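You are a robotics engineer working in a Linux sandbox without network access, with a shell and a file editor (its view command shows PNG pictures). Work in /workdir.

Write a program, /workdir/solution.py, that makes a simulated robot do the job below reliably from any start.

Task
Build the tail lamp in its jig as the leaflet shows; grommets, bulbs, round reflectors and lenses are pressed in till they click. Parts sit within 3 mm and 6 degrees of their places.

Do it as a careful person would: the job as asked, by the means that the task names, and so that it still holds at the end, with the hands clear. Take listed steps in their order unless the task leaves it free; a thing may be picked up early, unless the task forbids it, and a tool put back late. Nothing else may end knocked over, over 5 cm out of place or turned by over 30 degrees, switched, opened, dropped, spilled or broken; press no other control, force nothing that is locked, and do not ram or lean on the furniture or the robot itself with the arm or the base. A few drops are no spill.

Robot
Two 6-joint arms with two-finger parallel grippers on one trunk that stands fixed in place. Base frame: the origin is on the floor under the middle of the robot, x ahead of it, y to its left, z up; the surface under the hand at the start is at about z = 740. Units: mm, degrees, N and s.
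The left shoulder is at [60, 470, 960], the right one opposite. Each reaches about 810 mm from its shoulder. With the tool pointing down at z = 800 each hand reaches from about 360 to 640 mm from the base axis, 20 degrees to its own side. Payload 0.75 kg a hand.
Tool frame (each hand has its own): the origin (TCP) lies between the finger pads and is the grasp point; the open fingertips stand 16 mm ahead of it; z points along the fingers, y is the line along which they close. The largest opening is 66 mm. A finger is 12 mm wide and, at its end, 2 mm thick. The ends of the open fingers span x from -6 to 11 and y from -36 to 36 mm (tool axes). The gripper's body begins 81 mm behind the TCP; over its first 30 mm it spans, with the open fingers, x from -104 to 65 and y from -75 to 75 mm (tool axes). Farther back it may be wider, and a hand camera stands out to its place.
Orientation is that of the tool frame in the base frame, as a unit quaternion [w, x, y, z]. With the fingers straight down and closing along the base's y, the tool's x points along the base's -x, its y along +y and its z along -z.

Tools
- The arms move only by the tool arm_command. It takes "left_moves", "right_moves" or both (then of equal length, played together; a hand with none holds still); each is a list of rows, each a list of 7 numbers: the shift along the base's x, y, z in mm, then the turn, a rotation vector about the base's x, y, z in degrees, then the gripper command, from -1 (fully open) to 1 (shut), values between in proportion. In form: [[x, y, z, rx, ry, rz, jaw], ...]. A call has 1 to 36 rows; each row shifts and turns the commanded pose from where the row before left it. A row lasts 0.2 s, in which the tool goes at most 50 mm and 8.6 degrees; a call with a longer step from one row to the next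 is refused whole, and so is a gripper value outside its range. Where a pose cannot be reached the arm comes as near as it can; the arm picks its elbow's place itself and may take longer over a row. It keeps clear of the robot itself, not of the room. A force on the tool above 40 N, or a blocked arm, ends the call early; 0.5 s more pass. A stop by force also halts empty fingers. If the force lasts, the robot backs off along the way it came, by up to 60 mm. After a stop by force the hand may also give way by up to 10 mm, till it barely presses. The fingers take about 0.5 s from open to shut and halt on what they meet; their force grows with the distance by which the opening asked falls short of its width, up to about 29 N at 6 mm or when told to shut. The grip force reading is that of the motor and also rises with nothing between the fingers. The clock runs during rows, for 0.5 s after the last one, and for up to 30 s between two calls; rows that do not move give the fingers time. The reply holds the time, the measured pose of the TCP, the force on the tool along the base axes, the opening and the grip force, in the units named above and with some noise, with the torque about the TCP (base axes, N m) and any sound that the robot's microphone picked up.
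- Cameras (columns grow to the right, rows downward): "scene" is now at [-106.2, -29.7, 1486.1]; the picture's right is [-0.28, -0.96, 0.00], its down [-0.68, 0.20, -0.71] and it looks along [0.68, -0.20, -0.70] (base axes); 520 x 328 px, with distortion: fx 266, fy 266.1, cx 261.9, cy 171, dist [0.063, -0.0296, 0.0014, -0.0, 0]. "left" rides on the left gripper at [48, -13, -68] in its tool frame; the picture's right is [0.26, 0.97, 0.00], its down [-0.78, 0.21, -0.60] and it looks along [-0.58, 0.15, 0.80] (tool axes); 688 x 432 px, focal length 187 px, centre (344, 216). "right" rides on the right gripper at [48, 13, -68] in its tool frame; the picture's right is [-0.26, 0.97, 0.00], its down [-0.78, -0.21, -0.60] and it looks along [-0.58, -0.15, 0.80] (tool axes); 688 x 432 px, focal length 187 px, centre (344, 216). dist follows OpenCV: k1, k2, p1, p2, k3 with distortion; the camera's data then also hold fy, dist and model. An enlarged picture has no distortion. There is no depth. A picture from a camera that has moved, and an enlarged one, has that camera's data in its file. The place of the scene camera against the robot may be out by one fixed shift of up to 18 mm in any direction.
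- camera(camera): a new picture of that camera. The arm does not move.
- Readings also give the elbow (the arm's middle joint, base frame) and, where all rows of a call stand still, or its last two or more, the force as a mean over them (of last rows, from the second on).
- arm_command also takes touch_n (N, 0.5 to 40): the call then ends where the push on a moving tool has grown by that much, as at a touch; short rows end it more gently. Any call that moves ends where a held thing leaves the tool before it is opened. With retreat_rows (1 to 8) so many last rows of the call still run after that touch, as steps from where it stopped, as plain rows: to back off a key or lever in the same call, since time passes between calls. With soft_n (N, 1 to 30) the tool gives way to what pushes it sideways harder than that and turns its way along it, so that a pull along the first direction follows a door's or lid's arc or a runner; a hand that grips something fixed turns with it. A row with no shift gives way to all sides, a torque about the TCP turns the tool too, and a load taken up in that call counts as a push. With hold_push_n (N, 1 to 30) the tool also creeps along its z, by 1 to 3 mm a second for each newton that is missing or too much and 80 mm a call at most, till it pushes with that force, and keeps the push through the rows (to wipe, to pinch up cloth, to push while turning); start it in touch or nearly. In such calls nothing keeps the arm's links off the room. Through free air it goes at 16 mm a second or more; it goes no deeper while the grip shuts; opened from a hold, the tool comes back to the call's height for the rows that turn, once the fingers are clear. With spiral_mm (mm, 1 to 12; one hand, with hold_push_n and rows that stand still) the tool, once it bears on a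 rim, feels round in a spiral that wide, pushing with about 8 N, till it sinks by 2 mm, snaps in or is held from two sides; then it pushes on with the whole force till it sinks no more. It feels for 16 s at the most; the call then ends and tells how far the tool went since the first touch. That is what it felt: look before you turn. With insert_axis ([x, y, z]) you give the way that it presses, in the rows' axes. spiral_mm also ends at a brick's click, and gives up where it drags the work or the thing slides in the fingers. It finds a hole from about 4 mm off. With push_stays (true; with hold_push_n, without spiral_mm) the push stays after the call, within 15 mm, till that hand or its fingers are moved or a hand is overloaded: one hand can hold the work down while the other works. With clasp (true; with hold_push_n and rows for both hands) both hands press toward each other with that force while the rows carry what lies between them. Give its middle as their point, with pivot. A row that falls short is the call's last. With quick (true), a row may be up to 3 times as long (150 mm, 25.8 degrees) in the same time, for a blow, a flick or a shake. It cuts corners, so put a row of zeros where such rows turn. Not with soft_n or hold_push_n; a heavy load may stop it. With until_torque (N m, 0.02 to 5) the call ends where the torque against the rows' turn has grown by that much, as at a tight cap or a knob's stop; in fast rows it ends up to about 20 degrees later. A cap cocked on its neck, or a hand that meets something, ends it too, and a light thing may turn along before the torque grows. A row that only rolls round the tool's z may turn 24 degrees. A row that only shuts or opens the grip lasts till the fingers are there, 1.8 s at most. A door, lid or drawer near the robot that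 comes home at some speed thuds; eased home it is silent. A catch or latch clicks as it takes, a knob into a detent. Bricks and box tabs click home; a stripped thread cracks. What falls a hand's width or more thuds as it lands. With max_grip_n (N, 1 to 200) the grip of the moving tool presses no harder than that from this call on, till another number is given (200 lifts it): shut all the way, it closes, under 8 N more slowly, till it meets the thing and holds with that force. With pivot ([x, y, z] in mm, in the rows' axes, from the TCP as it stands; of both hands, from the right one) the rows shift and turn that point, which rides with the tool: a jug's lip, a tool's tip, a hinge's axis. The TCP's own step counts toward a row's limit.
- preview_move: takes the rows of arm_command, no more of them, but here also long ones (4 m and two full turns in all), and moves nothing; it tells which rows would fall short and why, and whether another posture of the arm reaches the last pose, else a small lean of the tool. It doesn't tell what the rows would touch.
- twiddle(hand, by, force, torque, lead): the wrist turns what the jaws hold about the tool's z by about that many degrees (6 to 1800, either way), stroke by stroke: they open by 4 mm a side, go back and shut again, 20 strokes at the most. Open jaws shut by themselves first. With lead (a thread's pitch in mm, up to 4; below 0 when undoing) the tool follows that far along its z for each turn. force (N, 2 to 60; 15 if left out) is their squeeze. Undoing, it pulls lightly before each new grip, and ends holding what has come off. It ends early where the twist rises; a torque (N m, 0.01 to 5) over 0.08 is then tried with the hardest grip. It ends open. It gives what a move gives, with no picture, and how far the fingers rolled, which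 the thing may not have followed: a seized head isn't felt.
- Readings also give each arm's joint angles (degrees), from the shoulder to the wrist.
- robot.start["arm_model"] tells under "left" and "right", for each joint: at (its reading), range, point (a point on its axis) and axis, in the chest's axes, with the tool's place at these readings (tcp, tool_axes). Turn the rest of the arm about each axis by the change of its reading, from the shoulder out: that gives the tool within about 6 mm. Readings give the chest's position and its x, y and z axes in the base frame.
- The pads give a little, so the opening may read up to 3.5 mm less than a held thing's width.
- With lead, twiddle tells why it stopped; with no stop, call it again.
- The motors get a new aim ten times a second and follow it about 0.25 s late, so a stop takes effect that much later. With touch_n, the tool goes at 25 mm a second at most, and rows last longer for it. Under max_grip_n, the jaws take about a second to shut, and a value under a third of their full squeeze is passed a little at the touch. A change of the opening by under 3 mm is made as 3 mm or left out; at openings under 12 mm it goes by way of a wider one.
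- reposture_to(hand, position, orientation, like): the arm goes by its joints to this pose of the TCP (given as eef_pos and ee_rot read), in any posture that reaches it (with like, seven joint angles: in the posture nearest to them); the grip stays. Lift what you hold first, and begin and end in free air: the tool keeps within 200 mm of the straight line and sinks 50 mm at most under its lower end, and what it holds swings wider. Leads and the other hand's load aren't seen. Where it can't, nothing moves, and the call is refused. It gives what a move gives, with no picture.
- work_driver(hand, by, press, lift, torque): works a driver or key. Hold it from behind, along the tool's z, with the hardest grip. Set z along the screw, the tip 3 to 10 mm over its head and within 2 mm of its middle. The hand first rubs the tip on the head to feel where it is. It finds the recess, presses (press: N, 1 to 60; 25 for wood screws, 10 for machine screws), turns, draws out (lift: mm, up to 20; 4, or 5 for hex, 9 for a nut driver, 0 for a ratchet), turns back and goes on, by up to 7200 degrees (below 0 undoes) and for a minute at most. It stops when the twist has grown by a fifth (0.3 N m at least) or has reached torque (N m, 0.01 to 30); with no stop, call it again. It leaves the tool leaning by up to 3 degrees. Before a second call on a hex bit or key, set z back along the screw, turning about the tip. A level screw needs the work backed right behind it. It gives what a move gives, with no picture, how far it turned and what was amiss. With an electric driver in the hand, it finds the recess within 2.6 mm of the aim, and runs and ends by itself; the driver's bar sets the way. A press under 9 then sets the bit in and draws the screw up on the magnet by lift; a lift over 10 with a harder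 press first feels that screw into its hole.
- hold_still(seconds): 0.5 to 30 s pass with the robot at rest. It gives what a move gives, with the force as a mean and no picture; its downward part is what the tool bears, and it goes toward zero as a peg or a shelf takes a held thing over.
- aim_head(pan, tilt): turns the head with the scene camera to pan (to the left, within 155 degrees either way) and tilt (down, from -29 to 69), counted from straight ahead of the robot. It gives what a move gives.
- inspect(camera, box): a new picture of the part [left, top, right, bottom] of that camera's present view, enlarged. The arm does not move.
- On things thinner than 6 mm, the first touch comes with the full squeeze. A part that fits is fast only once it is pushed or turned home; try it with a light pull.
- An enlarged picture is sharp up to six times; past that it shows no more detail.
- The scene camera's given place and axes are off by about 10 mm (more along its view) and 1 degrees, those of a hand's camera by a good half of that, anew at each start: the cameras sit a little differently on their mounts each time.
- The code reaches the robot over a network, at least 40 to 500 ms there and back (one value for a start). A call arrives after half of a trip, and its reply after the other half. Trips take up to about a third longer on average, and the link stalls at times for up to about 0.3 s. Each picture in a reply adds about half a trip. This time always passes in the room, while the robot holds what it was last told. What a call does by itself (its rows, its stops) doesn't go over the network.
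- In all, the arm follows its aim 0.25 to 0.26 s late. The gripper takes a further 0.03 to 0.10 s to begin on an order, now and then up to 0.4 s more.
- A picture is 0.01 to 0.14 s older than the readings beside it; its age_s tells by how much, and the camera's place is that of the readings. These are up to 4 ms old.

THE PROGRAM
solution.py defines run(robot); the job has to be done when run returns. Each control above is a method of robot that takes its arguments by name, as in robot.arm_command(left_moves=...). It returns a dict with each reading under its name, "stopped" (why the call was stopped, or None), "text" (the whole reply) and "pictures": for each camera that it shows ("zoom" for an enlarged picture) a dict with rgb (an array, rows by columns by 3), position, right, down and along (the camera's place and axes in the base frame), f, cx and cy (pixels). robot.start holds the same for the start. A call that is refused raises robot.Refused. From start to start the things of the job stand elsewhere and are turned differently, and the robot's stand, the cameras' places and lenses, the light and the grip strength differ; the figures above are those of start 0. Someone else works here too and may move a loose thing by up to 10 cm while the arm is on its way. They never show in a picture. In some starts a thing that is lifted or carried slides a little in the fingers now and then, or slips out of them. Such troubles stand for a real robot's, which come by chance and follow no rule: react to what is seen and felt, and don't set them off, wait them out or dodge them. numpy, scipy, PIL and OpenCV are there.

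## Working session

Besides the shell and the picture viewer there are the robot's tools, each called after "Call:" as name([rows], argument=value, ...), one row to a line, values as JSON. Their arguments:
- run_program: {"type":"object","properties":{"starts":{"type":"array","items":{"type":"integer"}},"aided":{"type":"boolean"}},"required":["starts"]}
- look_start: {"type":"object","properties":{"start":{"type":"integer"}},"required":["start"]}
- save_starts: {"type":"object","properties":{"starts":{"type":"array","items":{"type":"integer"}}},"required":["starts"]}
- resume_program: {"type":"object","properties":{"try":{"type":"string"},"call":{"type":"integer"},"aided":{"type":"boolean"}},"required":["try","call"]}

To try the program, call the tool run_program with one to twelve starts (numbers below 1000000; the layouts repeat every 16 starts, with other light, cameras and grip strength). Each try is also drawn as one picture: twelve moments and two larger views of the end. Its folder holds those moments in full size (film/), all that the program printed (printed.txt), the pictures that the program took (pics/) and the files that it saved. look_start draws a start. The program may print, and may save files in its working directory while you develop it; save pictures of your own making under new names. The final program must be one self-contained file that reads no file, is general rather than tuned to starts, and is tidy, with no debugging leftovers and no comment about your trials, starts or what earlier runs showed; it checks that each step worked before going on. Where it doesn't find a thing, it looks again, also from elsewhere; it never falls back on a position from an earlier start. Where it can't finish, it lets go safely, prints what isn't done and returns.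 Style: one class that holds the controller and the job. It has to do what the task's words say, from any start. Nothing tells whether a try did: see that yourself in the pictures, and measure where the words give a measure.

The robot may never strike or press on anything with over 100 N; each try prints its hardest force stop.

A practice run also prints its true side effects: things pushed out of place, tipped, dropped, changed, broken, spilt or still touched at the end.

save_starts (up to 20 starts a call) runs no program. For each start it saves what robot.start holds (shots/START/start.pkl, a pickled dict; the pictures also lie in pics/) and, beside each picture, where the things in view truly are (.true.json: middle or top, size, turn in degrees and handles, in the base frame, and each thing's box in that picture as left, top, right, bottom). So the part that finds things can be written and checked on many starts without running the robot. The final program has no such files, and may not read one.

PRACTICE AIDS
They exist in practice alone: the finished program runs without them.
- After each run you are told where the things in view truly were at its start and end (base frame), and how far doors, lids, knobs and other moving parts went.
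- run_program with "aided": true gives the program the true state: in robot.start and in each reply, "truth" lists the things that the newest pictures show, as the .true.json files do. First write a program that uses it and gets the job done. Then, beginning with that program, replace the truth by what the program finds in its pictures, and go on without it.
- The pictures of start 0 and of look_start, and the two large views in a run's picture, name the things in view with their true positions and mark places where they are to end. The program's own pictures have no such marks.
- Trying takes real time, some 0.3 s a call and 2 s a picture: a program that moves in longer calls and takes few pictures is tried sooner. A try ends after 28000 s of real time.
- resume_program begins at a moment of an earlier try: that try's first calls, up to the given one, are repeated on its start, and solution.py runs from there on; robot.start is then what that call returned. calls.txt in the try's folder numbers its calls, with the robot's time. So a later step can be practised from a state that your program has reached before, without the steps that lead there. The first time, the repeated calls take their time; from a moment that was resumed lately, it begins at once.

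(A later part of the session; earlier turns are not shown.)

```bash
cd /workdir && cat src/d_class.py
```

```text
# ---------------------------------------------------------------- the controller and the job

PARK = {'left': [200, 620, 1060], 'right': [230, -480, 1080]}
GRID = np.array([180, -820])  # the corner of the 1 mm maps of the bench
GRID_SIZE = 700, 1500
MARGINS = 0, 1.5, 3, 5
REGRASP = 4  # the cost of putting a part down and taking it anew
SLIDE = 3  # and that of sliding the jig
FRICTION = np.array([0.28, 0.66, 0.46, 0.15, 0.12, 0.3])  # degrees by which a moving joint trails its aim
DROOP = np.array([0, 1.07, 0.91, 0, -0.23, 0])  # degrees by which the joints hang off their aim at mid reach
SAG = np.array([0.63, 1.43, 0.2, 0.3])  # and how that grows with their levers
SEEK = [(0, 0)] * 2 + [(1 + k / 4.3) * rot([0, 0, 137.5 * k])[0, :2] for k in range(7)]  # the tries round a seat
WOBBLE = np.array([0.8, 0.8, 0.8, 0.25, 0.25, 0.25])  # what the arm model leaves unexplained


def cells(pitch, z):
    """The points of a map of the bench, at that pitch and height."""
    x, y = np.mgrid[:GRID_SIZE[0]:pitch, :GRID_SIZE[1]:pitch]
    return np.dstack([x + GRID[0], y + GRID[1], 0 * x + z])


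class Setback(Exception):
    """A step did not work; it may be tried again after a fresh look."""


class LampBuilder:
    def __init__(self, robot):
        self.robot, self.reply = robot, robot.start
        self.frames, self.covariance = [], np.zeros((0, 0))
        scene = self.reply['pictures']['scene']
        self.head = self.add_frame([12, 12, 12, 1, 1, 1], f=scene['f'], centre=np.array([scene['cx'], scene['cy']]),
                                   size=np.array(scene['rgb'].shape[1::-1]), aimed=False)
        self.arms = {hand: self.add_arm(hand) for hand in HANDS}
        self.things = [self.add_frame(np.ones(6), name=name, model=KINDS[name], found=False, seat=None, votes=0,
                                      tried=[])
                       for name in (*FIXTURES, 'housing', *(name for name, _ in SEATS))]
        self.jig, *self.trays, self.housing = self.things[:4]
        self.seats = [Record(name='housing', T=NEST, parent=self.jig, part=None)]
        self.seats += [Record(name=name, T=T, parent=self.housing, part=None) for name, T in SEATS]
        self.grasps = {name: grasps(name) for name in HANDLING}
        self.jig_placed = self.clicked = False
        self.mirages = []  # where the head camera showed a part that a close look did not
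        self.clutter = np.zeros(GRID_SIZE, 'f4')
        self.bench = np.zeros(GRID_SIZE, 'u1')
        self.lane = np.zeros(GRID_SIZE, 'u1')  # what is kept free for sliding the jig
        self.overview, self.wall = None, GRID[1]

    # ------------------------------------------------------------ the filter

    def add_frame(self, spread, parent=None, T=np.eye(4), **traits):
        n = len(self.covariance)
        frame = Record(T=T, parent=parent, at=slice(n, n + len(spread)), J=np.eye(6), errors=None, **traits)
        self.covariance = np.pad(self.covariance, (0, len(spread)))
        self.covariance[frame.at, frame.at] = np.diag(np.square(spread))
        self.frames.append(frame)
        return frame

    def add_arm(self, hand):
        base = self.add_frame([2, 2, 2.5, 0.1, 0.1, 0.1])
        links = self.add_frame([1, 1, 1.5, 2.5, 2.5, 3, 0.5, 0.5, 0.7, 0.7], base, hand=hand)
        links.errors = np.zeros(10)
        tool = self.add_frame(WOBBLE, links)
        picture = self.reply['pictures'][hand]
        camera = self.add_frame([3.5, 3.5, 4.5, 0.35, 0.35, 0.35], tool, MOUNT[hand], f=picture['f'],
                                size=np.array(picture['rgb'].shape[1::-1]))
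        arm = Record(hand=hand, links=links, tool=tool, camera=camera, jaw=self.reply[hand + '_opening'], held=None,
                     width=0, origin=None, parked=False, calibrated=False, astray=False)
        links.joints = inverse(hand, self.reading(hand))
        arm.aim = forward(hand, self.balance(links.joints))
        self.bend(links)
        return arm

    def reading(self, hand):
        w, x, y, z = self.reply[hand + '_ee_rot']
        return pose(self.reply[hand + '_eef_pos'], Rotation.from_quat([x, y, z, w]).as_matrix())

    @staticmethod
    def error_terms(joints):
        """How an arm's ten errors, an offset for each joint and a sag for four, add to the joint readings."""
        shoulder, forearm, roll, pitch = np.radians([joints[1] + 11, joints[1] + joints[2], joints[3], joints[4]])
        hand = np.sin(forearm) * np.cos(pitch) + np.cos(forearm) * np.cos(roll) * np.sin(pitch)
        elbow = np.sin(forearm) + 0.25 * hand
        levers = [0, 1.5 * np.sin(shoulder) + elbow - 1.8, elbow - 0.9, -np.sin(forearm) * np.sin(roll) * np.sin(pitch),
                  np.sin(forearm) * np.cos(roll) * np.cos(pitch) + np.cos(forearm) * np.sin(pitch), 0]
        return np.c_[np.eye(6), np.diag(levers)[:, 1:5]]

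    def bend(self, links):
        terms = self.error_terms(links.joints)
        links.T, J = chain(links.hand, links.joints + terms @ links.errors)
        links.J = J @ terms

    def follow(self, arm, T):
        """Takes in a new reading of a tool's pose; the unexplained error fades with the distance moved."""
        joints, at = inverse(arm.hand, T), arm.tool.at
        kept = np.exp(-norm((joints - arm.links.joints) / [25, 25, 40, 60, 60, 90]) - 0.02)
        arm.links.joints = joints
        self.bend(arm.links)
        arm.tool.T = nudge(np.eye(4), kept * gap(np.eye(4), arm.tool.T))
        self.covariance[at] *= kept
        self.covariance[:, at] *= kept
        self.covariance[at, at] += np.diag(WOBBLE ** 2 * (1 - kept ** 2))

    def world(self, frame):
        return self.world(frame.parent) @ frame.T if frame else np.eye(4)

    def middle(self, thing):
        return apply(self.world(thing), thing.model.centre)

    def relative(self, viewer, frame):
        """The pose of a frame as seen from another, and how it changes with the filter's state."""
        W, H = self.world(frame), np.zeros((6, len(self.covariance)))
        for sign, link in ((1, frame), (-1, viewer)):
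            while link:
                H[:, link.at] += sign * adjoint(inv(W) @ self.world(link)) @ link.J
                link = link.parent
        return inv(self.world(viewer)) @ W, H

    def fuse(self, viewer, frame, seen, information):
        """Takes in one measurement of a frame's pose as seen from another; a big surprise is blamed on that frame."""
        values, vectors = np.linalg.eigh(information)
        root, done = (vectors * np.sqrt(values.clip(0))).T, np.zeros(len(self.covariance))
        T, H = self.relative(viewer, frame)
        if self.surprise(root @ gap(T, seen), root @ H) > 30:
            self.covariance[frame.at, frame.at] += np.outer(gap(T, seen), gap(T, seen))
        for _ in range(3):
            T, H = self.relative(viewer, frame)
            H = root @ H
            gain = self.covariance @ H.T @ inv(H @ self.covariance @ H.T + np.eye(6))
            step = gain @ (H @ done - root @ gap(seen, T)) - done
            done += step
            for link in self.frames:
                if link.errors is None:
                    link.T = nudge(link.T, step[link.at])
                else:
                    link.errors += step[link.at]
                    self.bend(link)
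        self.covariance -= gain @ H @ self.covariance
        self.covariance = (self.covariance + self.covariance.T) / 2

    def surprise(self, residual, H):
        return residual @ np.linalg.solve(H @ self.covariance @ H.T + np.eye(6), residual)

    def loosen(self, thing, spread, about=None):
        """Adds doubt to a thing's pose, in the axes of the world pose `about` (else the base's, at its middle)."""
        A = adjoint(inv(self.world(thing)) @ (pose(self.middle(thing)) if about is None else about)) * spread
        self.covariance[thing.at, thing.at] += A @ A.T

    def assume(self, thing, T, spread, parent=None):
        """Forgets a thing's past and takes it to be about there."""
        thing.T, thing.parent, thing.found = T, parent, True
        self.covariance[thing.at] = self.covariance[:, thing.at] = 0
        self.loosen(thing, spread)

    def attach(self, thing, parent):
        """From now on the thing moves with that frame."""
        thing.T, H = self.relative(parent, thing)
        thing.parent = parent
        self.covariance[thing.at] = H @ self.covariance
        self.covariance[:, thing.at] = self.covariance @ H.T

    # ------------------------------------------------------------ seeing

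    @staticmethod
    def camera_pose(picture):
        U, _, V = np.linalg.svd(np.c_[picture['right'], picture['down'], picture['along']])
        return pose(picture['position'], U @ V)

    def known(self, *but):
        return [thing for thing in self.things if thing.found and not any(thing is other for other in but)]

    def surroundings(self, view, thing, T):
        """What may hide a thing that is expected at T, as a function of where in the picture it proves to be."""
        eye, centre = inv(self.world(view.camera)), apply(T, thing.model.centre)
        riding = [(finger_shape(self.reply[arm.hand + '_opening']), inv(arm.camera.T))
                  for arm in self.arms.values() if arm.camera is view.camera]
        standing, raised = [], apply(inv(eye) @ T, thing.model.points)[:, 2].min() > BENCH + 4
        for other in self.known(thing):
            U = eye @ self.world(other)
            at = apply(U, other.model.centre)
            if other.parent is view.camera.parent is not None:
                riding.append((other.model.shape, U))
            elif norm(np.cross(at, unit(centre))) < other.model.radius + thing.model.radius + 10:
                standing.append((other.model.shape[int(other.name in FIXTURES and raised):], U))
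        if view.camera is self.head:
            return lambda _: standing
        return lambda now: riding + [(shape, now @ inv(T) @ U if thing.model.radius > 60 else
                                      pose(apply(now, thing.model.centre) - centre) @ U) for shape, U in standing]

    def sighting(self, view, frame, model=None):
        """Fits a thing's outline, or that of a model which nothing hides, near where it is expected."""
        T, H = self.relative(view.camera, frame)
        spread = np.linalg.cholesky(2 * H @ self.covariance @ H.T + np.diag([0.2] * 3 + [0.05] * 3))
        return locate(view, model or frame.model, T, (lambda _: []) if model else self.surroundings(view, frame, T), spread)

    def observe(self, view, thing, least=0.35, jump=None, about=None, repeated=False):
        """Looks for a thing where it is expected, and takes the sighting in if the outline matches.

        With `jump` it is also sought that much farther off, in case it has slid or been moved. A `repeated` view
        tells nothing new about a thing that has stayed.
        """
        fit, before = self.sighting(view, thing), self.covariance.copy()
        if jump:
            self.loosen(thing, jump, about)
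            wide = self.sighting(view, thing)
            if wide.score > max(fit.score, least) + 0.06:
                fit, repeated = wide, False
            else:
                self.covariance = before
        if fit.score >= least and not repeated:
            self.fuse(view.camera, thing, fit.T, fit.information)
        return fit.score >= least

    def respin(self, view, part):
        """Turns a bulb about its axis to where the sightings of its flat base agree best."""
        if part.name.endswith('bulb'):
            T = self.relative(view.camera, part)[0]
            weight = 0.3 if view.camera is self.head else 1
            votes = part.votes + weight * spin_votes(view, part.model, T, self.surroundings(view, part, T)(T))
            spin = turn(z=(3 * votes.argmax() + 90) % 180 - 90)
            part.votes, part.T = np.roll(votes, -votes.argmax()), part.T @ spin
            self.covariance[part.at] = adjoint(spin).T @ self.covariance[part.at]
            self.covariance[:, part.at] = self.covariance[:, part.at] @ adjoint(spin)

    def look(self, arm, point=None, radius=0):
        """A picture from a hand's camera: all of its view, or enlarged round a point."""
        if point is None:
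            picture = self.robot.camera(camera=arm.hand)['pictures'][arm.hand]
        else:
            at, half = apply(inv(self.world(arm.camera)), point), arm.camera.size / 2
            reach = half * np.clip(arm.camera.f * radius * norm(at) / at[2] ** 2 / half[1], 1 / 6, 1)
            centre = (half + arm.camera.f * at[:2] / at[2]).clip(reach, 2 * half - reach)
            box = np.r_[centre - reach, centre + reach].round().astype(int).tolist()
            picture = self.robot.inspect(camera=arm.hand, box=box)['pictures']['zoom']
        self.follow(arm, self.camera_pose(picture) @ inv(MOUNT[arm.hand]))
        return make_view(arm.camera, *(picture[key] for key in ('rgb', 'f', 'cx', 'cy')))

    def enlarge(self, slopes):
        """An enlarged picture from the head camera, round the ray that has these slopes to the right and down."""
        reach = self.head.f * np.array([0.23, 0.145])
        centre = (self.head.centre + self.head.f * np.array(slopes)).clip(reach, self.head.size - reach)
        box = np.r_[centre - reach, centre + reach].round().astype(int).tolist()
        return self.robot.inspect(camera='scene', box=box)['pictures']['zoom']

    def glance(self, point):
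        at = apply(inv(self.world(self.head)), point)
        return make_view(self.head, *stitch([self.enlarge(at[:2] / at[2])]))

    def floor_at(self, point, *but):
        """The height of the bench, tray, jig or housing under a point."""
        height = BENCH
        for thing in self.known(*but):
            if thing.model.radius > 100 and thing.parent in (None, self.jig):
                W = self.world(thing)
                at = tuple(apply(inv(W), point)[:2])
                for solid in thing.model.shape:
                    if solid.radius > 50 and solid.points[:, 2].max() < 25 and cv2.pointPolygonTest(
                            cv2.convexHull(solid.points[:, :2].astype('f4')), at, True) > -5:
                        height = max(height, W[2, 3] + solid.points[:, 2].max())
        return height

    def on_lamp(self, part):
        at, points = self.relative(self.jig, part)[0][:2, 3], self.jig.model.points[:, :2]
        return self.jig.found and (points.min(0) < at).all() and (at < points.max(0)).all()

    def tray(self, name):
        """The tray that a kind of part comes in."""
        return self.trays[name in ('housing', 'reflector', 'red lens', 'amber lens')]

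    def judge(self, view, thing, W, around):
        """Fits a thing's outline near a guessed pose and rates the result by edges, colour and the way it lies."""
        model, eye, fixture = thing.model, self.world(view.camera), thing.name in FIXTURES
        tilt, side = 5 if 1 < lean(W) < 179 else 1, 1 + 0.03 * model.radius
        spread = adjoint(inv(W) @ pose(apply(W, model.centre))) * [side, side, 8 if fixture else 3, tilt, tilt, 5]
        fit = locate(view, model, inv(eye) @ W, around, spread)
        fit.world, fit.tilt, scale = self.grounded(view, thing, eye @ fit.T), tilt, view.f / fit.T[2, 3]
        patch = skin(view, model, fit.T, around(fit.T))
        fit.colour = np.r_[sample(view.colours[model.colour], patch), 0].mean(dtype=float)
        inner, outer = (silhouette(view, [(model.shape, fit.T)], mm * scale) for mm in (1, 5))
        fit.spill = 0 if fixture else np.r_[view.strange[outer > inner], 0].mean()
        fit.merit = ((fit.score - 0.25) * np.sqrt(fit.length / scale / model.radius / 8) + 0.4 * fit.colour
                     - 0.6 * fit.spill + likelihood(model, fit.world) + self.rib_bonus(view, thing, fit.T))
        if thing.name.endswith('bulb') and view.camera is self.head:  # upright, it looks as if it pointed away
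            fit.merit += 0.1 * (lean(fit.world) < 8)
        if view.camera is not self.head and self.floor_at(fit.world[:3, 3], thing) == BENCH:  # other things lie there
            fit.merit -= 0.17
        if thing.name == 'grommet':  # the trays' taller holders look much like one
            fit.merit -= any(norm(apply(self.world(tray), solid.centre) - apply(fit.world, model.centre)) < 8
                             for tray in self.trays for solid in tray.model.shape if solid.points[:, 2].max() > 18)
        return fit

    def grounded(self, view, thing, W):
        """Shifts a pose along the line of sight till the thing stands on what is under it."""
        centre, points = apply(W, thing.model.centre), apply(W, thing.model.points)
        ray = centre - self.world(view.camera)[:3, 3]
        ray, low = ray / ray[2], points[:, 2].min()
        if thing.name in FIXTURES:
            return pose(ray * (BENCH - W[2, 3])) @ W
        return pose(ray * (self.floor_at(centre + ray * (BENCH + 9 - low), thing) - low)) @ W

    def recognise(self, view, thing, pixel):
        """The best reading of a patch of colour as this thing, lying in any way."""
        model, eye = thing.model, self.world(view.camera)
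        sighted = apply(eye, 500 * np.r_[(pixel - view.centre) / view.f, 1])
        best, around = Record(merit=-9, score=0), None
        for group in attitudes(model):
            guesses = []
            for R in group:
                heart = apply(R, model.centre if model.radius > 40 else model.shape[0].centre)
                T = inv(eye) @ self.grounded(view, thing, pose(sighted - heart) @ R)
                around, size = around or self.surroundings(view, thing, T), model.radius * view.f / T[2, 3]
                score, T = slide(view, model, T, around(T), view.colours[model.colour], 0.4 * size)
                guesses.append((score + likelihood(model, R), eye @ T))
            for _, W in sorted(guesses, key=lambda guess: -guess[0])[:5]:
                fit = self.judge(view, thing, self.grounded(view, thing, W), around)
                best = max(best, fit, key=lambda option: option.merit)
            if best.score > 0.7 and best.spill < 0.1 and thing.name != 'reflector':
                break
        return best

    def find_board(self, view, thing):
        """Looks for the jig or a tray: a rectangle of its colour with the bench round it."""
        uv = project(view, apply(inv(self.world(view.camera)), cells(4, BENCH + 9)))
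        own, green = (((uv > 0) & (uv < view.size)).all(2) * sample(view.colours[name] * view.workplace, uv).astype('f4')
                      for name in (thing.model.colour, 'bench'))
        near, half = np.moveaxis(np.mgrid[-240:241:4, -240:241:4], 0, 2), np.ptp(thing.model.points[:, :2], axis=0) / 2
        scores, yaws, fits = [], range(0, 180, 3), []
        for yaw in yaws:
            beyond = (abs(near @ rot([0, 0, yaw])[:2, :2]) - half).max(2)
            inside, rim = np.float32(beyond < 0), np.float32(abs(beyond - 8) < 8)
            scores.append(cv2.filter2D(own - 3 * green, -1, inside / inside.sum())
                          + cv2.filter2D(green - own, -1, rim / rim.sum()))
        best = np.max(scores, axis=0)
        for other in self.known():
            if other.name in FIXTURES:
                best[norm(cells(4, 0)[..., :2] - self.middle(other)[:2], axis=2) < 150] = -9
        for _ in range(2):
            i, j = np.unravel_index(best.argmax(), best.shape)
            for yaw in yaws[np.argmax([score[i, j] for score in scores])] + np.array([0, 180]):
                W = pose(cells(4, BENCH)[i, j]) @ turn(z=yaw) @ shift(*-thing.model.centre[:2])
                around = self.surroundings(view, thing, inv(self.world(view.camera)) @ W)
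                fits += [self.judge(view, thing, W, around)] * int(best[i, j] > 0.6)
            cv2.circle(best, (int(j), int(i)), 45, -9, -1)
        if fits:
            facing = 0.15 * (thing is not self.jig)  # a tray's label is more likely to face the robot
            thing.fit = fit = max(fits, key=lambda option: option.merit + facing * option.world[0, 0])
            level = shift(*fit.world[:2, 3], BENCH) @ turn(z=bearing(fit.world[:, 0]))
            self.assume(thing, level, [30, 30, 0.2, 0.05, 0.05, 10])
            self.fuse(view.camera, thing, fit.T, fit.information)

    @staticmethod
    def rib_bonus(view, thing, T):
        """An amber lens is nearly square; its ribs run along its y."""
        if thing.name != 'amber lens':
            return 0
        top = np.mgrid[-14:14:29j, -14:14:29j, 36:37].reshape(3, -1).T
        uv = project(view, apply(T, top))
        slopes = np.stack([sample(g, uv).sum(1) for g in view.gradients], 1)
        across, along = (np.var((slopes * unit(project(view, apply(T, top + axis)) - uv)).sum(1)) for axis in np.eye(3)[:2])
        return 0.15 * (across - along) / (across + along + 1e-12)

    def candidates(self, view, name, count):
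        """Pixels at which a part of that kind may show: patches of its colour that nothing known accounts for."""
        model, eye = KINDS[name], inv(self.world(view.camera))
        colour = view.colours[model.colour] * self.unexplained(view, model.colour)
        if name == 'bowl':
            colour = np.maximum(colour, 0.7 * view.strange)  # it mirrors all sorts of colours
        if model.radius < 40:
            bulk = np.ones((int(52 * view.scale),) * 2, 'u1')
            colour *= 1 - cv2.morphologyEx(cv2.dilate(view.strange, disc(2)), cv2.MORPH_OPEN, bulk)
        if view.camera is self.head:
            colour *= silhouette(view, [([tube(None, 0, 340, 0, 30)], eye @ self.world(board))
                                        for board in (self.jig, self.tray(name))], 0)
        pixels = blobs(colour * view.workplace, 0.75 * model.radius * view.scale, count)
        if name == 'grommet':
            holes, heads = (project(view, apply(eye @ self.world(self.tray(name)) @ shift(z=z), RINGS)) for z in (0, 5))
            pixels += list(heads[(sample(view.colours['dark'] * view.workplace, holes) > 0.5)
                                 & ((holes > 0) & (holes < view.size)).all(1)])
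        return pixels

    def find(self, view, name, least):
        """Looks all over a view for the missing parts of one kind, and adopts readings of at least that merit."""
        model, tried = KINDS[name], []
        missing = [thing for thing in self.things if thing.name == name and not thing.found]

        def plausible(fit):
            taken = [self.middle(other) for other in self.known() if other.model.radius < 100]
            taken += [spot for kind_name, spot in self.mirages if kind_name == name and view.camera is self.head]
            return fit.score > 0.3 and fit.merit > least and all(
                norm(apply(fit.world, model.centre) - spot) > 0.7 * model.radius for spot in taken)

        while missing:
            for pixel in self.candidates(view, name, len(missing) + (2 if model.radius > 40 else 6)):
                if all(norm(pixel - fit.pixel) > 0.25 * model.radius * view.scale for fit in tried):
                    tried.append(self.recognise(view, missing[0], pixel))
                    tried[-1].pixel = pixel
                    if plausible(tried[-1]) and tried[-1].merit > 0.7 and tried[-1].spill < 0.15:
                        break
            fits = [fit for fit in tried if plausible(fit)]
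            if not fits:
                return
            self.adopt(view, missing.pop(0), max(fits, key=lambda option: option.merit))

    def adopt(self, view, thing, fit):
        """Takes a thing to lie as it was recognised; its height is in doubt where the ground is uneven."""
        W, points, tilt = fit.world, apply(fit.world, thing.model.points), 2 * fit.tilt
        rim = points[cv2.convexHull(points[:, :2].astype('f4'), returnPoints=False).ravel()]
        rim += unit(rim - rim.mean(0)) * 10 * (thing.model.radius < 40)
        floors = [self.floor_at(point, thing) for point in rim[::1 + len(rim) // 8]]
        rough = 0.6 + 0.5 * np.ptp(floors) + 10 * (max(floors) > BENCH + 15) + 2 * (view.camera is self.head)
        if thing.model.radius > 40 and np.ptp(floors) < 1 and lean(W) < 4:
            W, tilt, rough = shift(*W[:2, 3], floors[0]) @ turn(z=bearing(W[:, 0])), 0.4, 0.6
        thing.fit, thing.votes, fit.rough = fit, 0, rough
        self.assume(thing, W, [20, 20, rough, tilt, tilt, 10])
        self.fuse(view.camera, thing, fit.T, fit.information)
        for slot in self.world(self.trays[0]) @ SLOTS:
            if thing.name.endswith('bulb') and lean(W) < 15 and norm(slot[:2, 3] - W[:2, 3]) < 6:
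                self.assume(thing, slot, [2, 2, 0.5, 2, 2, 3])
                self.observe(view, thing)
                thing.votes = 3 * np.cos(np.radians(np.arange(0, 360, 6)))
        self.respin(view, thing)

    def unexplained(self, view, colour, *but):
        """The pixels where no known thing can pass for that colour; those that nothing explains are marked strange."""
        eye = inv(self.world(view.camera))

        def outside(ignored):
            return 1 - silhouette(view, [([solid for solid in thing.model.shape if solid.colour not in ignored],
                                          eye @ self.world(thing)) for thing in self.known(*but)], 1)

        free = outside(('wood', 'brown'))
        view.strange = free * (sum(view.colours[name] for name in ('bench', 'wood', 'brown')) < 0.4)
        return free if colour == 'dark' else outside(('wood', 'brown', 'dark'))

    def take_stock(self, view):
        """Finds everything in the head camera's view: first where it was, then anywhere."""
        view.colours, view.scale = colour_maps(view.rgb), view.f / 930
        green = cv2.morphologyEx((view.colours['bench'] > 0.5).astype('u1'), cv2.MORPH_OPEN, disc(8))
        _, labels, stats, _ = cv2.connectedComponentsWithStats(green)
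        view.workplace = np.zeros(green.shape, 'u1')
        cv2.fillConvexPoly(view.workplace, cv2.convexHull(cv2.findNonZero(green * (stats[labels, 4] > 20000))), 1)
        for thing in self.known():
            if thing.name in FIXTURES:
                for far, turned in ((40, 8), (8, 3)):
                    self.observe(view, thing, 0.3, [far, far, 0, 0, 0, turned], repeated=True)
            elif not thing.parent and not self.on_lamp(thing):
                thing.found = self.observe(view, thing, np.clip(thing.fit.score - 0.15, 0.35, 0.5), repeated=True)
        for thing in (self.jig, *self.trays):
            if not thing.found:
                self.find_board(view, thing)
        for name in ('red lens', 'amber lens', 'housing'):
            self.find(view, name, 0.3)
        for least in (0.6, 0.3):
            for name in ('reflector', 'amber bulb', 'white bulb', 'bowl', 'collar', 'grommet'):
                self.find(view, name, least)
        eye = inv(self.world(self.head))
        explained = silhouette(view, [(thing.model.shape, eye @ self.world(thing)) for thing in self.known()], 4)
        strange = cv2.morphologyEx((view.colours['bench'] < 0.5) * (1 - explained), cv2.MORPH_OPEN, disc(4))
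        self.overview = Record(f=view.f, centre=view.centre, size=view.size, workplace=view.workplace,
                               strange=cv2.morphologyEx(strange, cv2.MORPH_CLOSE, disc(6)))
        self.map_bench()

    def map_bench(self):
        """Maps the bench top up to the wall, and how tall at most the things are that do not belong to the job."""
        view, eye = self.overview, inv(self.world(self.head))
        uv = project(view, apply(eye, cells(2, BENCH)))
        seen = ((uv > 15) & (uv < view.size - 15)).all(2)
        bench = seen & (sample(view.workplace, uv) > 0)
        self.wall = GRID[1] + 2 * np.argmax(bench.sum(0) > 20)
        solid = seen & (np.cumsum(bench.any(1)) > 15)[:, None] & (cells(2, 0)[..., 1] > self.wall + 15)
        height = np.zeros(seen.shape, 'f4')
        for z in range(0, 250, 5):
            solid &= sample(view.strange, project(view, apply(eye, cells(2, BENCH + z)))) > 0
            height[solid] = z
        height[~seen & (cells(2, 0)[..., 0] > 400)] = 250
        self.bench, self.clutter = (a.repeat(2, 0).repeat(2, 1) for a in (bench.astype('u1'), height))
```

```bash
cd /workdir && cat src/e_move.py src/f_plan.py
```

```text
    # ------------------------------------------------------------ moving

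    def tool(self, arm):
        return self.world(arm.tool)

    def pinch(self, arm):
        return apply(self.tool(arm), PINCH)

    def opening(self, arm):
        return self.reply[arm.hand + '_opening']

    def joints_for(self, arm, T):
        """The joint readings at which the tool truly is at T."""
        joints = inverse(arm.hand, inv(arm.links.parent.T) @ T @ inv(arm.tool.T))
        return joints - self.error_terms(joints - arm.links.errors[:6]) @ arm.links.errors

    def command(self, arm, aims, rest=0, **options):
        """Sends an arm through joint aims, one row each where that is slow enough; tells whether it got through."""
        rows, jaw = [], float(np.clip(1 - arm.jaw / 33, -1, 1))
        for joints in aims:
            T = forward(arm.hand, joints)
            step = np.r_[T[:3, 3] - arm.aim[:3, 3], rotvec(T @ inv(arm.aim))]
            parts = int(max(norm(step[:3]) / 48, norm(step[3:]) / 8.4)) + 1
            rows += [[*(step / parts).tolist(), jaw]] * parts
            arm.aim = T
        rows += [[0, 0, 0, 0, 0, 0, jaw]] * rest
        for first in range(0, len(rows), 36):
            self.reply = self.robot.arm_command(**{arm.hand + '_moves': rows[first:first + 36]}, **options)
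            self.follow(arm, self.reading(arm.hand))
            self.clicked |= any(sound in str(self.reply.get('heard')) for sound in ('click', 'snap'))
            if self.reply['stopped']:
                in_air = 'left the tool' in self.reply['stopped']
                arm.aim = forward(arm.hand, self.balance(arm.links.joints)) if in_air else self.reading(arm.hand)
                arm.astray = True
                return False
            if any('out of reach' in key for key in self.reply):
                arm.astray = True
                raise Setback(f'the {arm.hand} hand fell short of its place')
        return True

    def balance(self, joints):
        """The aim under which the joints stay at these readings."""
        return joints - DROOP - self.error_terms(joints)[:, 6:] @ SAG

    def trace(self, arm, path, rest=1):
        """Moves the tool through true poses, aiming each joint ahead by what its friction will hold back."""
        route = np.array([arm.links.joints] + [self.joints_for(arm, T) for T in path])
        ahead = (4 * np.diff(route, axis=0)).clip(-FRICTION, FRICTION)
        if not self.command(arm, [self.balance(q) + lead for q, lead in zip(route[1:], ahead)], rest):
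            raise Setback(f'the {arm.hand} arm was stopped: {self.reply["stopped"]}')
        return arm.links.joints - route[-1]

    def glide(self, arm, T, speed=10, rest=1):
        """A straight move at `speed` mm a row."""
        start = self.tool(arm)
        step = gap(start, T)
        rows = int(max(norm(step[:3]) / speed, norm(step[3:]) / 6)) + 1
        return self.trace(arm, [nudge(start, step * (k + 1) / rows) for k in range(rows)], rest)

    def settle(self, arm, T, within, tries, point=PINCH, weights=(1, 1, 0.5)):
        """Moves through free air to T and corrects until a point of the tool is that near, by weights along its axes."""
        for _ in range(tries):
            trust = 0.3 if norm(gap(self.tool(arm), T)[:3]) < 12 else 0.15
            self.glide(arm, T)
            error, miss = gap(T, self.tool(arm)), apply(self.tool(arm), point) - apply(T, point)
            if arm.astray and norm(self.reply[arm.hand + '_ft_force']) < 8:
                arm.aim = nudge(arm.aim, min(trust + 0.04 * norm(miss), 0.8) * error.clip(-12, 12))
            else:
                arm.aim = nudge(arm.aim, trust * error.clip(-4, 4))
            if norm(miss @ T[:3, :3] * weights) < within:
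                break
        return miss

    def grip(self, arm, opening, force=200):
        arm.jaw = min(opening, 66)
        if not self.command(arm, [], 3, max_grip_n=force):
            self.command(arm, [], 3)

    def travel(self, arm, goal, opening=None):
        """Goes up, across and down to a pose, high enough for the hand and its load to clear everything."""
        for other in self.arms.values():
            if other is not arm and not other.parked:
                self.park(other)
        arm.parked = False
        self.cross(arm, goal, opening)

    def park(self, arm):
        self.cross(arm, pose(PARK[arm.hand]) @ turn(y=180))
        if arm.astray:  # a move that was stopped or fell short has shifted the robot's aim
            arm.aim, arm.astray = forward(arm.hand, self.balance(arm.links.joints)), False
        arm.parked = True

    def cross(self, arm, goal, opening=None):
        start, relief = self.tool(arm), cv2.dilate(self.relief(arm.held)[0], np.ones((41, 41), 'u1'))
        first, last = inverse(arm.hand, start), inverse(arm.hand, goal)
        way = gap(start, goal)
        rows = int(max(norm(way[:3]) / 34, norm(way[3:]) / 7, abs(last - first).max() / 9)) + 1
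        path = [forward(arm.hand, q) for q in np.linspace(first, last, 2 * rows + 1)]
        path = [shift(*-leeway(T, self.wall).clip(-99, 0)) @ T for T in path]
        points = np.vstack([*hand_points(self.opening(arm)), hand_points(opening or self.opening(arm))[0]]
                           + ([apply(arm.held.T, arm.held.model.points)] if arm.held else []))
        cruise = max(T[2, 3] + (sample(relief.T, P[:, :2] - GRID) - P[:, 2]).max() + 17
                     for T in path for P in [apply(T, points)])
        path = [shift(z=max(min(cruise, BENCH + 230) - T[2, 3], 0)) @ T for T in path[::2]]
        rise, fall = path[0][2, 3] - start[2, 3], path[-1][2, 3] - goal[2, 3]
        path = path[:1] * (2 if rise > 5 else 0) + path[1:] + path[-1:] * int(fall > 10)
        arm.jaw = opening or arm.jaw
        self.trace(arm, path + [shift(z=z) @ goal for z in np.linspace(fall, 0, int(np.ceil(fall / 20)) + 1)[1:]])

    def push(self, arm, T, force, rows=3):
        """Pushes with about that force (a vector) while the tool, in touch, is kept at T."""
        joints = self.joints_for(arm, T)
        load = torques(arm.hand, joints, force) / STIFFNESS
        slip = (4 * (self.joints_for(arm, pose(2 * unit(force)) @ T) - arm.links.joints)).clip(-FRICTION, FRICTION)
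        start, end = inverse(arm.hand, arm.aim), self.balance(joints) + load + slip
        end[1:3] = min(end[1], 68), max(end[2], 25)
        return self.command(arm, np.linspace(start, end, rows + 1)[1:], 1)

    def ease(self, arm):
        """Takes the push off, so that nothing springs when the fingers open."""
        self.command(arm, [self.balance(arm.links.joints)], 1)

    # ------------------------------------------------------------ planning

    def relief(self, *but):
        """Height maps of all that stands on the bench, each grown by one of the margins."""
        height = np.full(GRID_SIZE, BENCH, 'f4')
        quads = np.concatenate([np.zeros((0, 4, 3))] + [
            apply(W, solid.quads[solid.normals @ W[2, :3] > 0.15])
            for thing in self.known(*but) for W in [self.world(thing)] for solid in thing.model.shape])
        corners, tops = ((quads[..., 1::-1] - GRID[::-1]) * 8).round().astype('i4'), quads[..., 2].max(1)
        for k in np.argsort(tops):
            cv2.fillConvexPoly(height, corners[k], tops[k], shift=3)
        height = np.maximum(height, BENCH + self.clutter)
        return [cv2.dilate(height, disc(margin)) + margin for margin in MARGINS]

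    @staticmethod
    def crowding(relief, tools, opening):
        """How near to things the hand comes at each of these poses: 0 when clear, infinite when it touches."""
        cost = np.zeros(len(tools))
        fingers, body = hand_points(opening)
        for points, levels in ((fingers, zip(relief, (0, 0, 0, 0), (np.inf, 2, 0.7, 0.2))),
                               (body, zip(relief[-1:] * 3, (0, 6, 15), (np.inf, 1, 0.3)))):
            P = points @ tools[:, :3, :3].transpose(0, 2, 1) + tools[:, None, :3, 3]
            for height, room, price in levels:
                cost[(P[..., 2] - sample(height.T, P[..., :2] - GRID) < room).any(1)] += price
        return cost

    def reach_costs(self, tools):
        """For each hand, how awkward it is to come down on each of these tool poses."""
        slant, roll = 180 - lean(tools), np.degrees(np.arcsin(abs(tools[:, 2, 1]).clip(0, 1)))
        costs = np.full((2, len(tools)), np.inf)
        for row, hand in zip(costs, HANDS):
            span = norm(tools[:, :3, 3] - LINKS[5][2] * tools[:, :3, 2] - SHOULDER[hand], axis=1)
            fair = np.flatnonzero((slant < 65) & (roll < 46) & (span < 600))
            if len(fair):
                row[fair] = (np.maximum(*(strain(hand, shift(z=z) @ tools[fair], self.wall) for z in (0, 30)))
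                             + (slant[fair] / 45) ** 4 + (roll[fair] / 20) ** 2)
        return costs

    def pose_costs(self, relief, tools, opening, touch=np.inf):
        costs = self.reach_costs(tools)
        fair = np.flatnonzero(np.isfinite(costs).any(0))
        costs[:, fair] += self.crowding(relief, tools[fair], min(opening, 66)).clip(0, touch)
        return costs

    def place_costs(self, relief, name, W):
        """The cost of having a part at W, for each hand, each likeness of the part and each grasp."""
        G = self.grasps[name]
        costs = np.zeros((2, *G.poses.shape[:2]))
        for width in set(G.widths):
            tools = W @ G.poses[:, G.widths == width]
            costs[..., G.widths == width] = self.pose_costs(relief, tools.reshape(-1, 4, 4), width + 8).reshape(
                2, *tools.shape[:2])
        return costs + G.levers / 2

    def fitting_costs(self, name):
        """Fitting is surest with the hand nearly upright; a bulb's base shows best end on, with a little tilt."""
        G, bulb = self.grasps[name], name.endswith('bulb')
        tilts = (G.tilts - (15 if bulb else 5)) / 34
        return tilts ** 2 + tilts ** 6 + 1.5 * bulb * np.sin(np.radians(G.azimuths)) ** 2

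    def resting_places(self, relief, part, tilts):
        """Poses on free, flat spots where a part can be put down at these tilts in order to take it anew."""
        model, height, places = KINDS[part.name], relief[0], []
        flat = (cv2.dilate(height, disc(1)) - cv2.erode(height, disc(1)) < 1) & (height < BENCH + 11)
        room = cv2.distanceTransform(flat * self.bench * (1 - self.lane), cv2.DIST_L2, 3)
        spots = 8 * np.argwhere(room[::8, ::8] > np.ptp(model.points[:, 1]) / 2 + 8)
        reach = np.array([norm(spots + GRID - SHOULDER[hand][:2], axis=1) for hand in HANDS])
        far = norm(spots + GRID - self.middle(part)[:2], axis=1)
        wishes = np.array([reach.max(0)] + [abs(reach[k] - ideal) + 0.3 * far for k in (0, 1) for ideal in (380, 480)])
        rolled = bearing(self.world(part)[2, 1::-1]) + np.array([-30, 0, 30])
        for tilt in tilts if len(spots) else ():
            for spin in rolled if tilt and model.symmetry else [0]:
                R = turn(x=tilt) @ turn(z=spin) @ pose(-model.centre)
                sole = footprint(apply(R, model.points))
                for yaw in range(0, 360 if tilt else 360 // (model.symmetry or 360), 15 if model.radius > 40 else 30):
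                    clear = sample(room.T, spots[:, None] + apply(turn(z=yaw), sole)[:, :2]).min(1)
                    best = set((wishes - 2 * clear.clip(0, 55) + 1e4 * (clear < 8)).argmin(1))
                    places += [shift(*spots[k] + GRID, height[tuple(spots[k])] - sole[0, 2]) @ turn(z=yaw) @ R
                               for k in best if clear[k] >= 8]
        return places

    def plan(self, part, seats):
        """The first leg of the cheapest way to a seat: the arm, the grasp, and where to put the part down, if at all.

        With no seats given, the part is only to be put down elsewhere.
        """
        relief, name, G = self.relief(part), part.name, self.grasps[part.name]
        take = self.place_costs(relief, name, self.world(part))
        fits = np.array([self.place_costs(relief, name, self.world(seat)).min(1) for seat in seats]
                        or [take[:, 0] + np.inf]) + self.fitting_costs(name)
        fits -= 1.1 * fits.min((1, 2), keepdims=True).clip(0, 20)  # the easy seats are kept for the awkward parts
        failures = np.array([sum(seat is tried for tried in part.tried) for seat in seats] or [0])
        fits = fits * 3 ** min(len(part.tried), 2) + 20 * (failures - failures.min())[:, None, None]
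        onward, places = [fits.min(0)], [None]
        if (take.min(1) + onward[0]).min() > take.min() + REGRASP:
            places += self.resting_places(relief, part, HANDLING[name].stops)
        if len(places) > 1:
            shaky = [3 * (name.endswith('bulb') and lean(W) < 45) for W in places[1:]]
            stops = np.array([self.place_costs(relief, name, W).min(1) + risk for W, risk in zip(places[1:], shaky)])
            rest = onward[0] if seats else 0
            for _ in range(3):
                through = stops + REGRASP + (stops + rest).min((1, 2), keepdims=True)
                rest = np.minimum(rest, through.min(0))
            onward += list(through)
        total = np.array(onward) + take.min(1)
        place, hand, grasp = np.unravel_index(total.argmin(), total.shape)
        return Record(cost=total.min(), part=part, arm=self.arms[HANDS[hand]], width=G.widths[grasp],
                      grasp=G.poses[take[hand, :, grasp].argmin(), grasp], stop=places[place],
                      seat=seats and seats[fits[:, hand, grasp].argmin()])

    def release_pose(self, arm, places):
        """The one of these places at which the hand best puts its part, and the likeness of the part for it."""
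        options, relief = likenesses(arm.held.model), self.relief(arm.held)
        tools = (shift(z=1.5) @ np.array(places)[:, None] @ options @ inv(arm.held.T)).reshape(-1, 4, 4)
        costs = (self.pose_costs(relief, tools, arm.width + 6, 6)
                 + self.pose_costs(relief, shift(z=2.5) @ tools, arm.width + 6))[HANDS.index(arm.hand)]
        costs += norm(rotvec(inv(self.tool(arm)) @ tools), axis=1) / 180
        if np.isinf(costs.min()):
            raise Setback(f'the {arm.held.name} lies awkwardly in the fingers')
        place, like = divmod(costs.argmin(), len(options))
        return places[place], options[like]

    def effort(self, W):
        """For poses W of the jig: about what it costs to bring all the parts there from where they lie."""
        total = np.zeros(len(W))
        for name, G in self.grasps.items():
            seats, parts = [seat.T for seat in self.seats if seat.name == name], self.loose(name)
            if seats and parts:
                usual = np.flatnonzero((G.tilts % 15 == 0) & (abs(G.tilts) < 50))[::3 if name.endswith('bulb') else 1]
                relief = self.relief(*parts)
                for T, part in zip(seats, parts * len(seats)):
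                    take = self.place_costs(relief, name, self.world(part)).min(1)[:, usual].clip(0, 50)
                    take = (take - take.min()).clip(0, REGRASP * (2 + part.model.radius / 30))
                    tools = (W @ NEST @ T)[:, None, None] @ G.poses[::1 + len(G.poses) // 18, usual]
                    fit = self.reach_costs(tools.reshape(-1, 4, 4)).reshape(2, *tools.shape[:3]).min(2)
                    total += (take[:, None] + fit + self.fitting_costs(name)[usual]).min((0, 2)).clip(0, 40)
        return total

    def plan_slide(self):
        """Where to slide the jig so that both arms reach it well, by which grasp, and which parts are in its way."""
        small = [part for part in self.known() if part.model.radius < 40]
        start, relief, G = self.world(self.jig), self.relief(self.jig, *small), self.grasps['jig']
        room, overhang = (cv2.distanceTransform(mask.astype('u1'), cv2.DIST_L2, 3).T
                          for mask in (relief[0] < BENCH + 3, self.bench == 0))
        sole, spots = footprint(self.jig.model.points), np.reshape([self.middle(part)[:2] for part in small], (-1, 1, 2))

        def moved(x, y, yaw):
            return shift(x, y) @ start @ turn(z=yaw)

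        def track(step):
            return np.array([apply(moved(*share * step), sole)[:, :2] for share in np.linspace(0, 1, 7)])

        def in_way(step):
            distances = norm(spots - track(step)[::2].reshape(-1, 2), axis=2).min(1)
            return [part for part, distance in zip(small, distances) if step.any() and distance < part.model.radius + 5]

        def passable(step):
            cell = track(step) - GRID
            clear = sample(room, cell)
            least = np.minimum(clear[0] - 1, np.clip(clear[0].min() - 1, 4, 12))
            return (clear > least).all() and sample(overhang, cell[-1]).max() < 35

        steps = [step for step in np.mgrid[-180:21:15, -105:151:15, -30:31:6].reshape(3, -1).T if passable(step)]
        steps = np.array([(0, 0, 0)] + steps[::1 + len(steps) // 400])
        costs = (self.effort(np.array([moved(*step) for step in steps])) + norm(steps / (50, 50, 10), axis=1)
                 + [sample(overhang, track(step)[-1] - GRID).max() / 10 + REGRASP * len(in_way(step)) for step in steps])
        take, holds = self.place_costs(self.relief(), 'jig', start), (start @ G.poses[0] @ pose(PINCH))[:, :3, 3]
        for k in np.argsort(costs)[:min((costs < costs[0] - SLIDE).sum(), 40)]:
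            goal, across = moved(*steps[k]), np.cross(UP, unit(steps[k] * (1, 1, 0)))
            grips = ((take + self.place_costs(relief, 'jig', goal))[:, 0]
                     + abs((holds - self.middle(self.jig)) @ across) / 10  # a pull off its middle turns the jig
                     + [3 * abs(unit(holds - SHOULDER[hand]) @ across) for hand in HANDS])  # an arm is soft sideways
            if np.isfinite(grips.min()):
                hand, grasp = np.unravel_index(grips.argmin(), grips.shape)
                return Record(part=self.jig, arm=self.arms[HANDS[hand]], width=G.widths[grasp], grasp=G.poses[0, grasp],
                              goal=goal, in_way=in_way(steps[k]), track=track(steps[k]))
        return None
```

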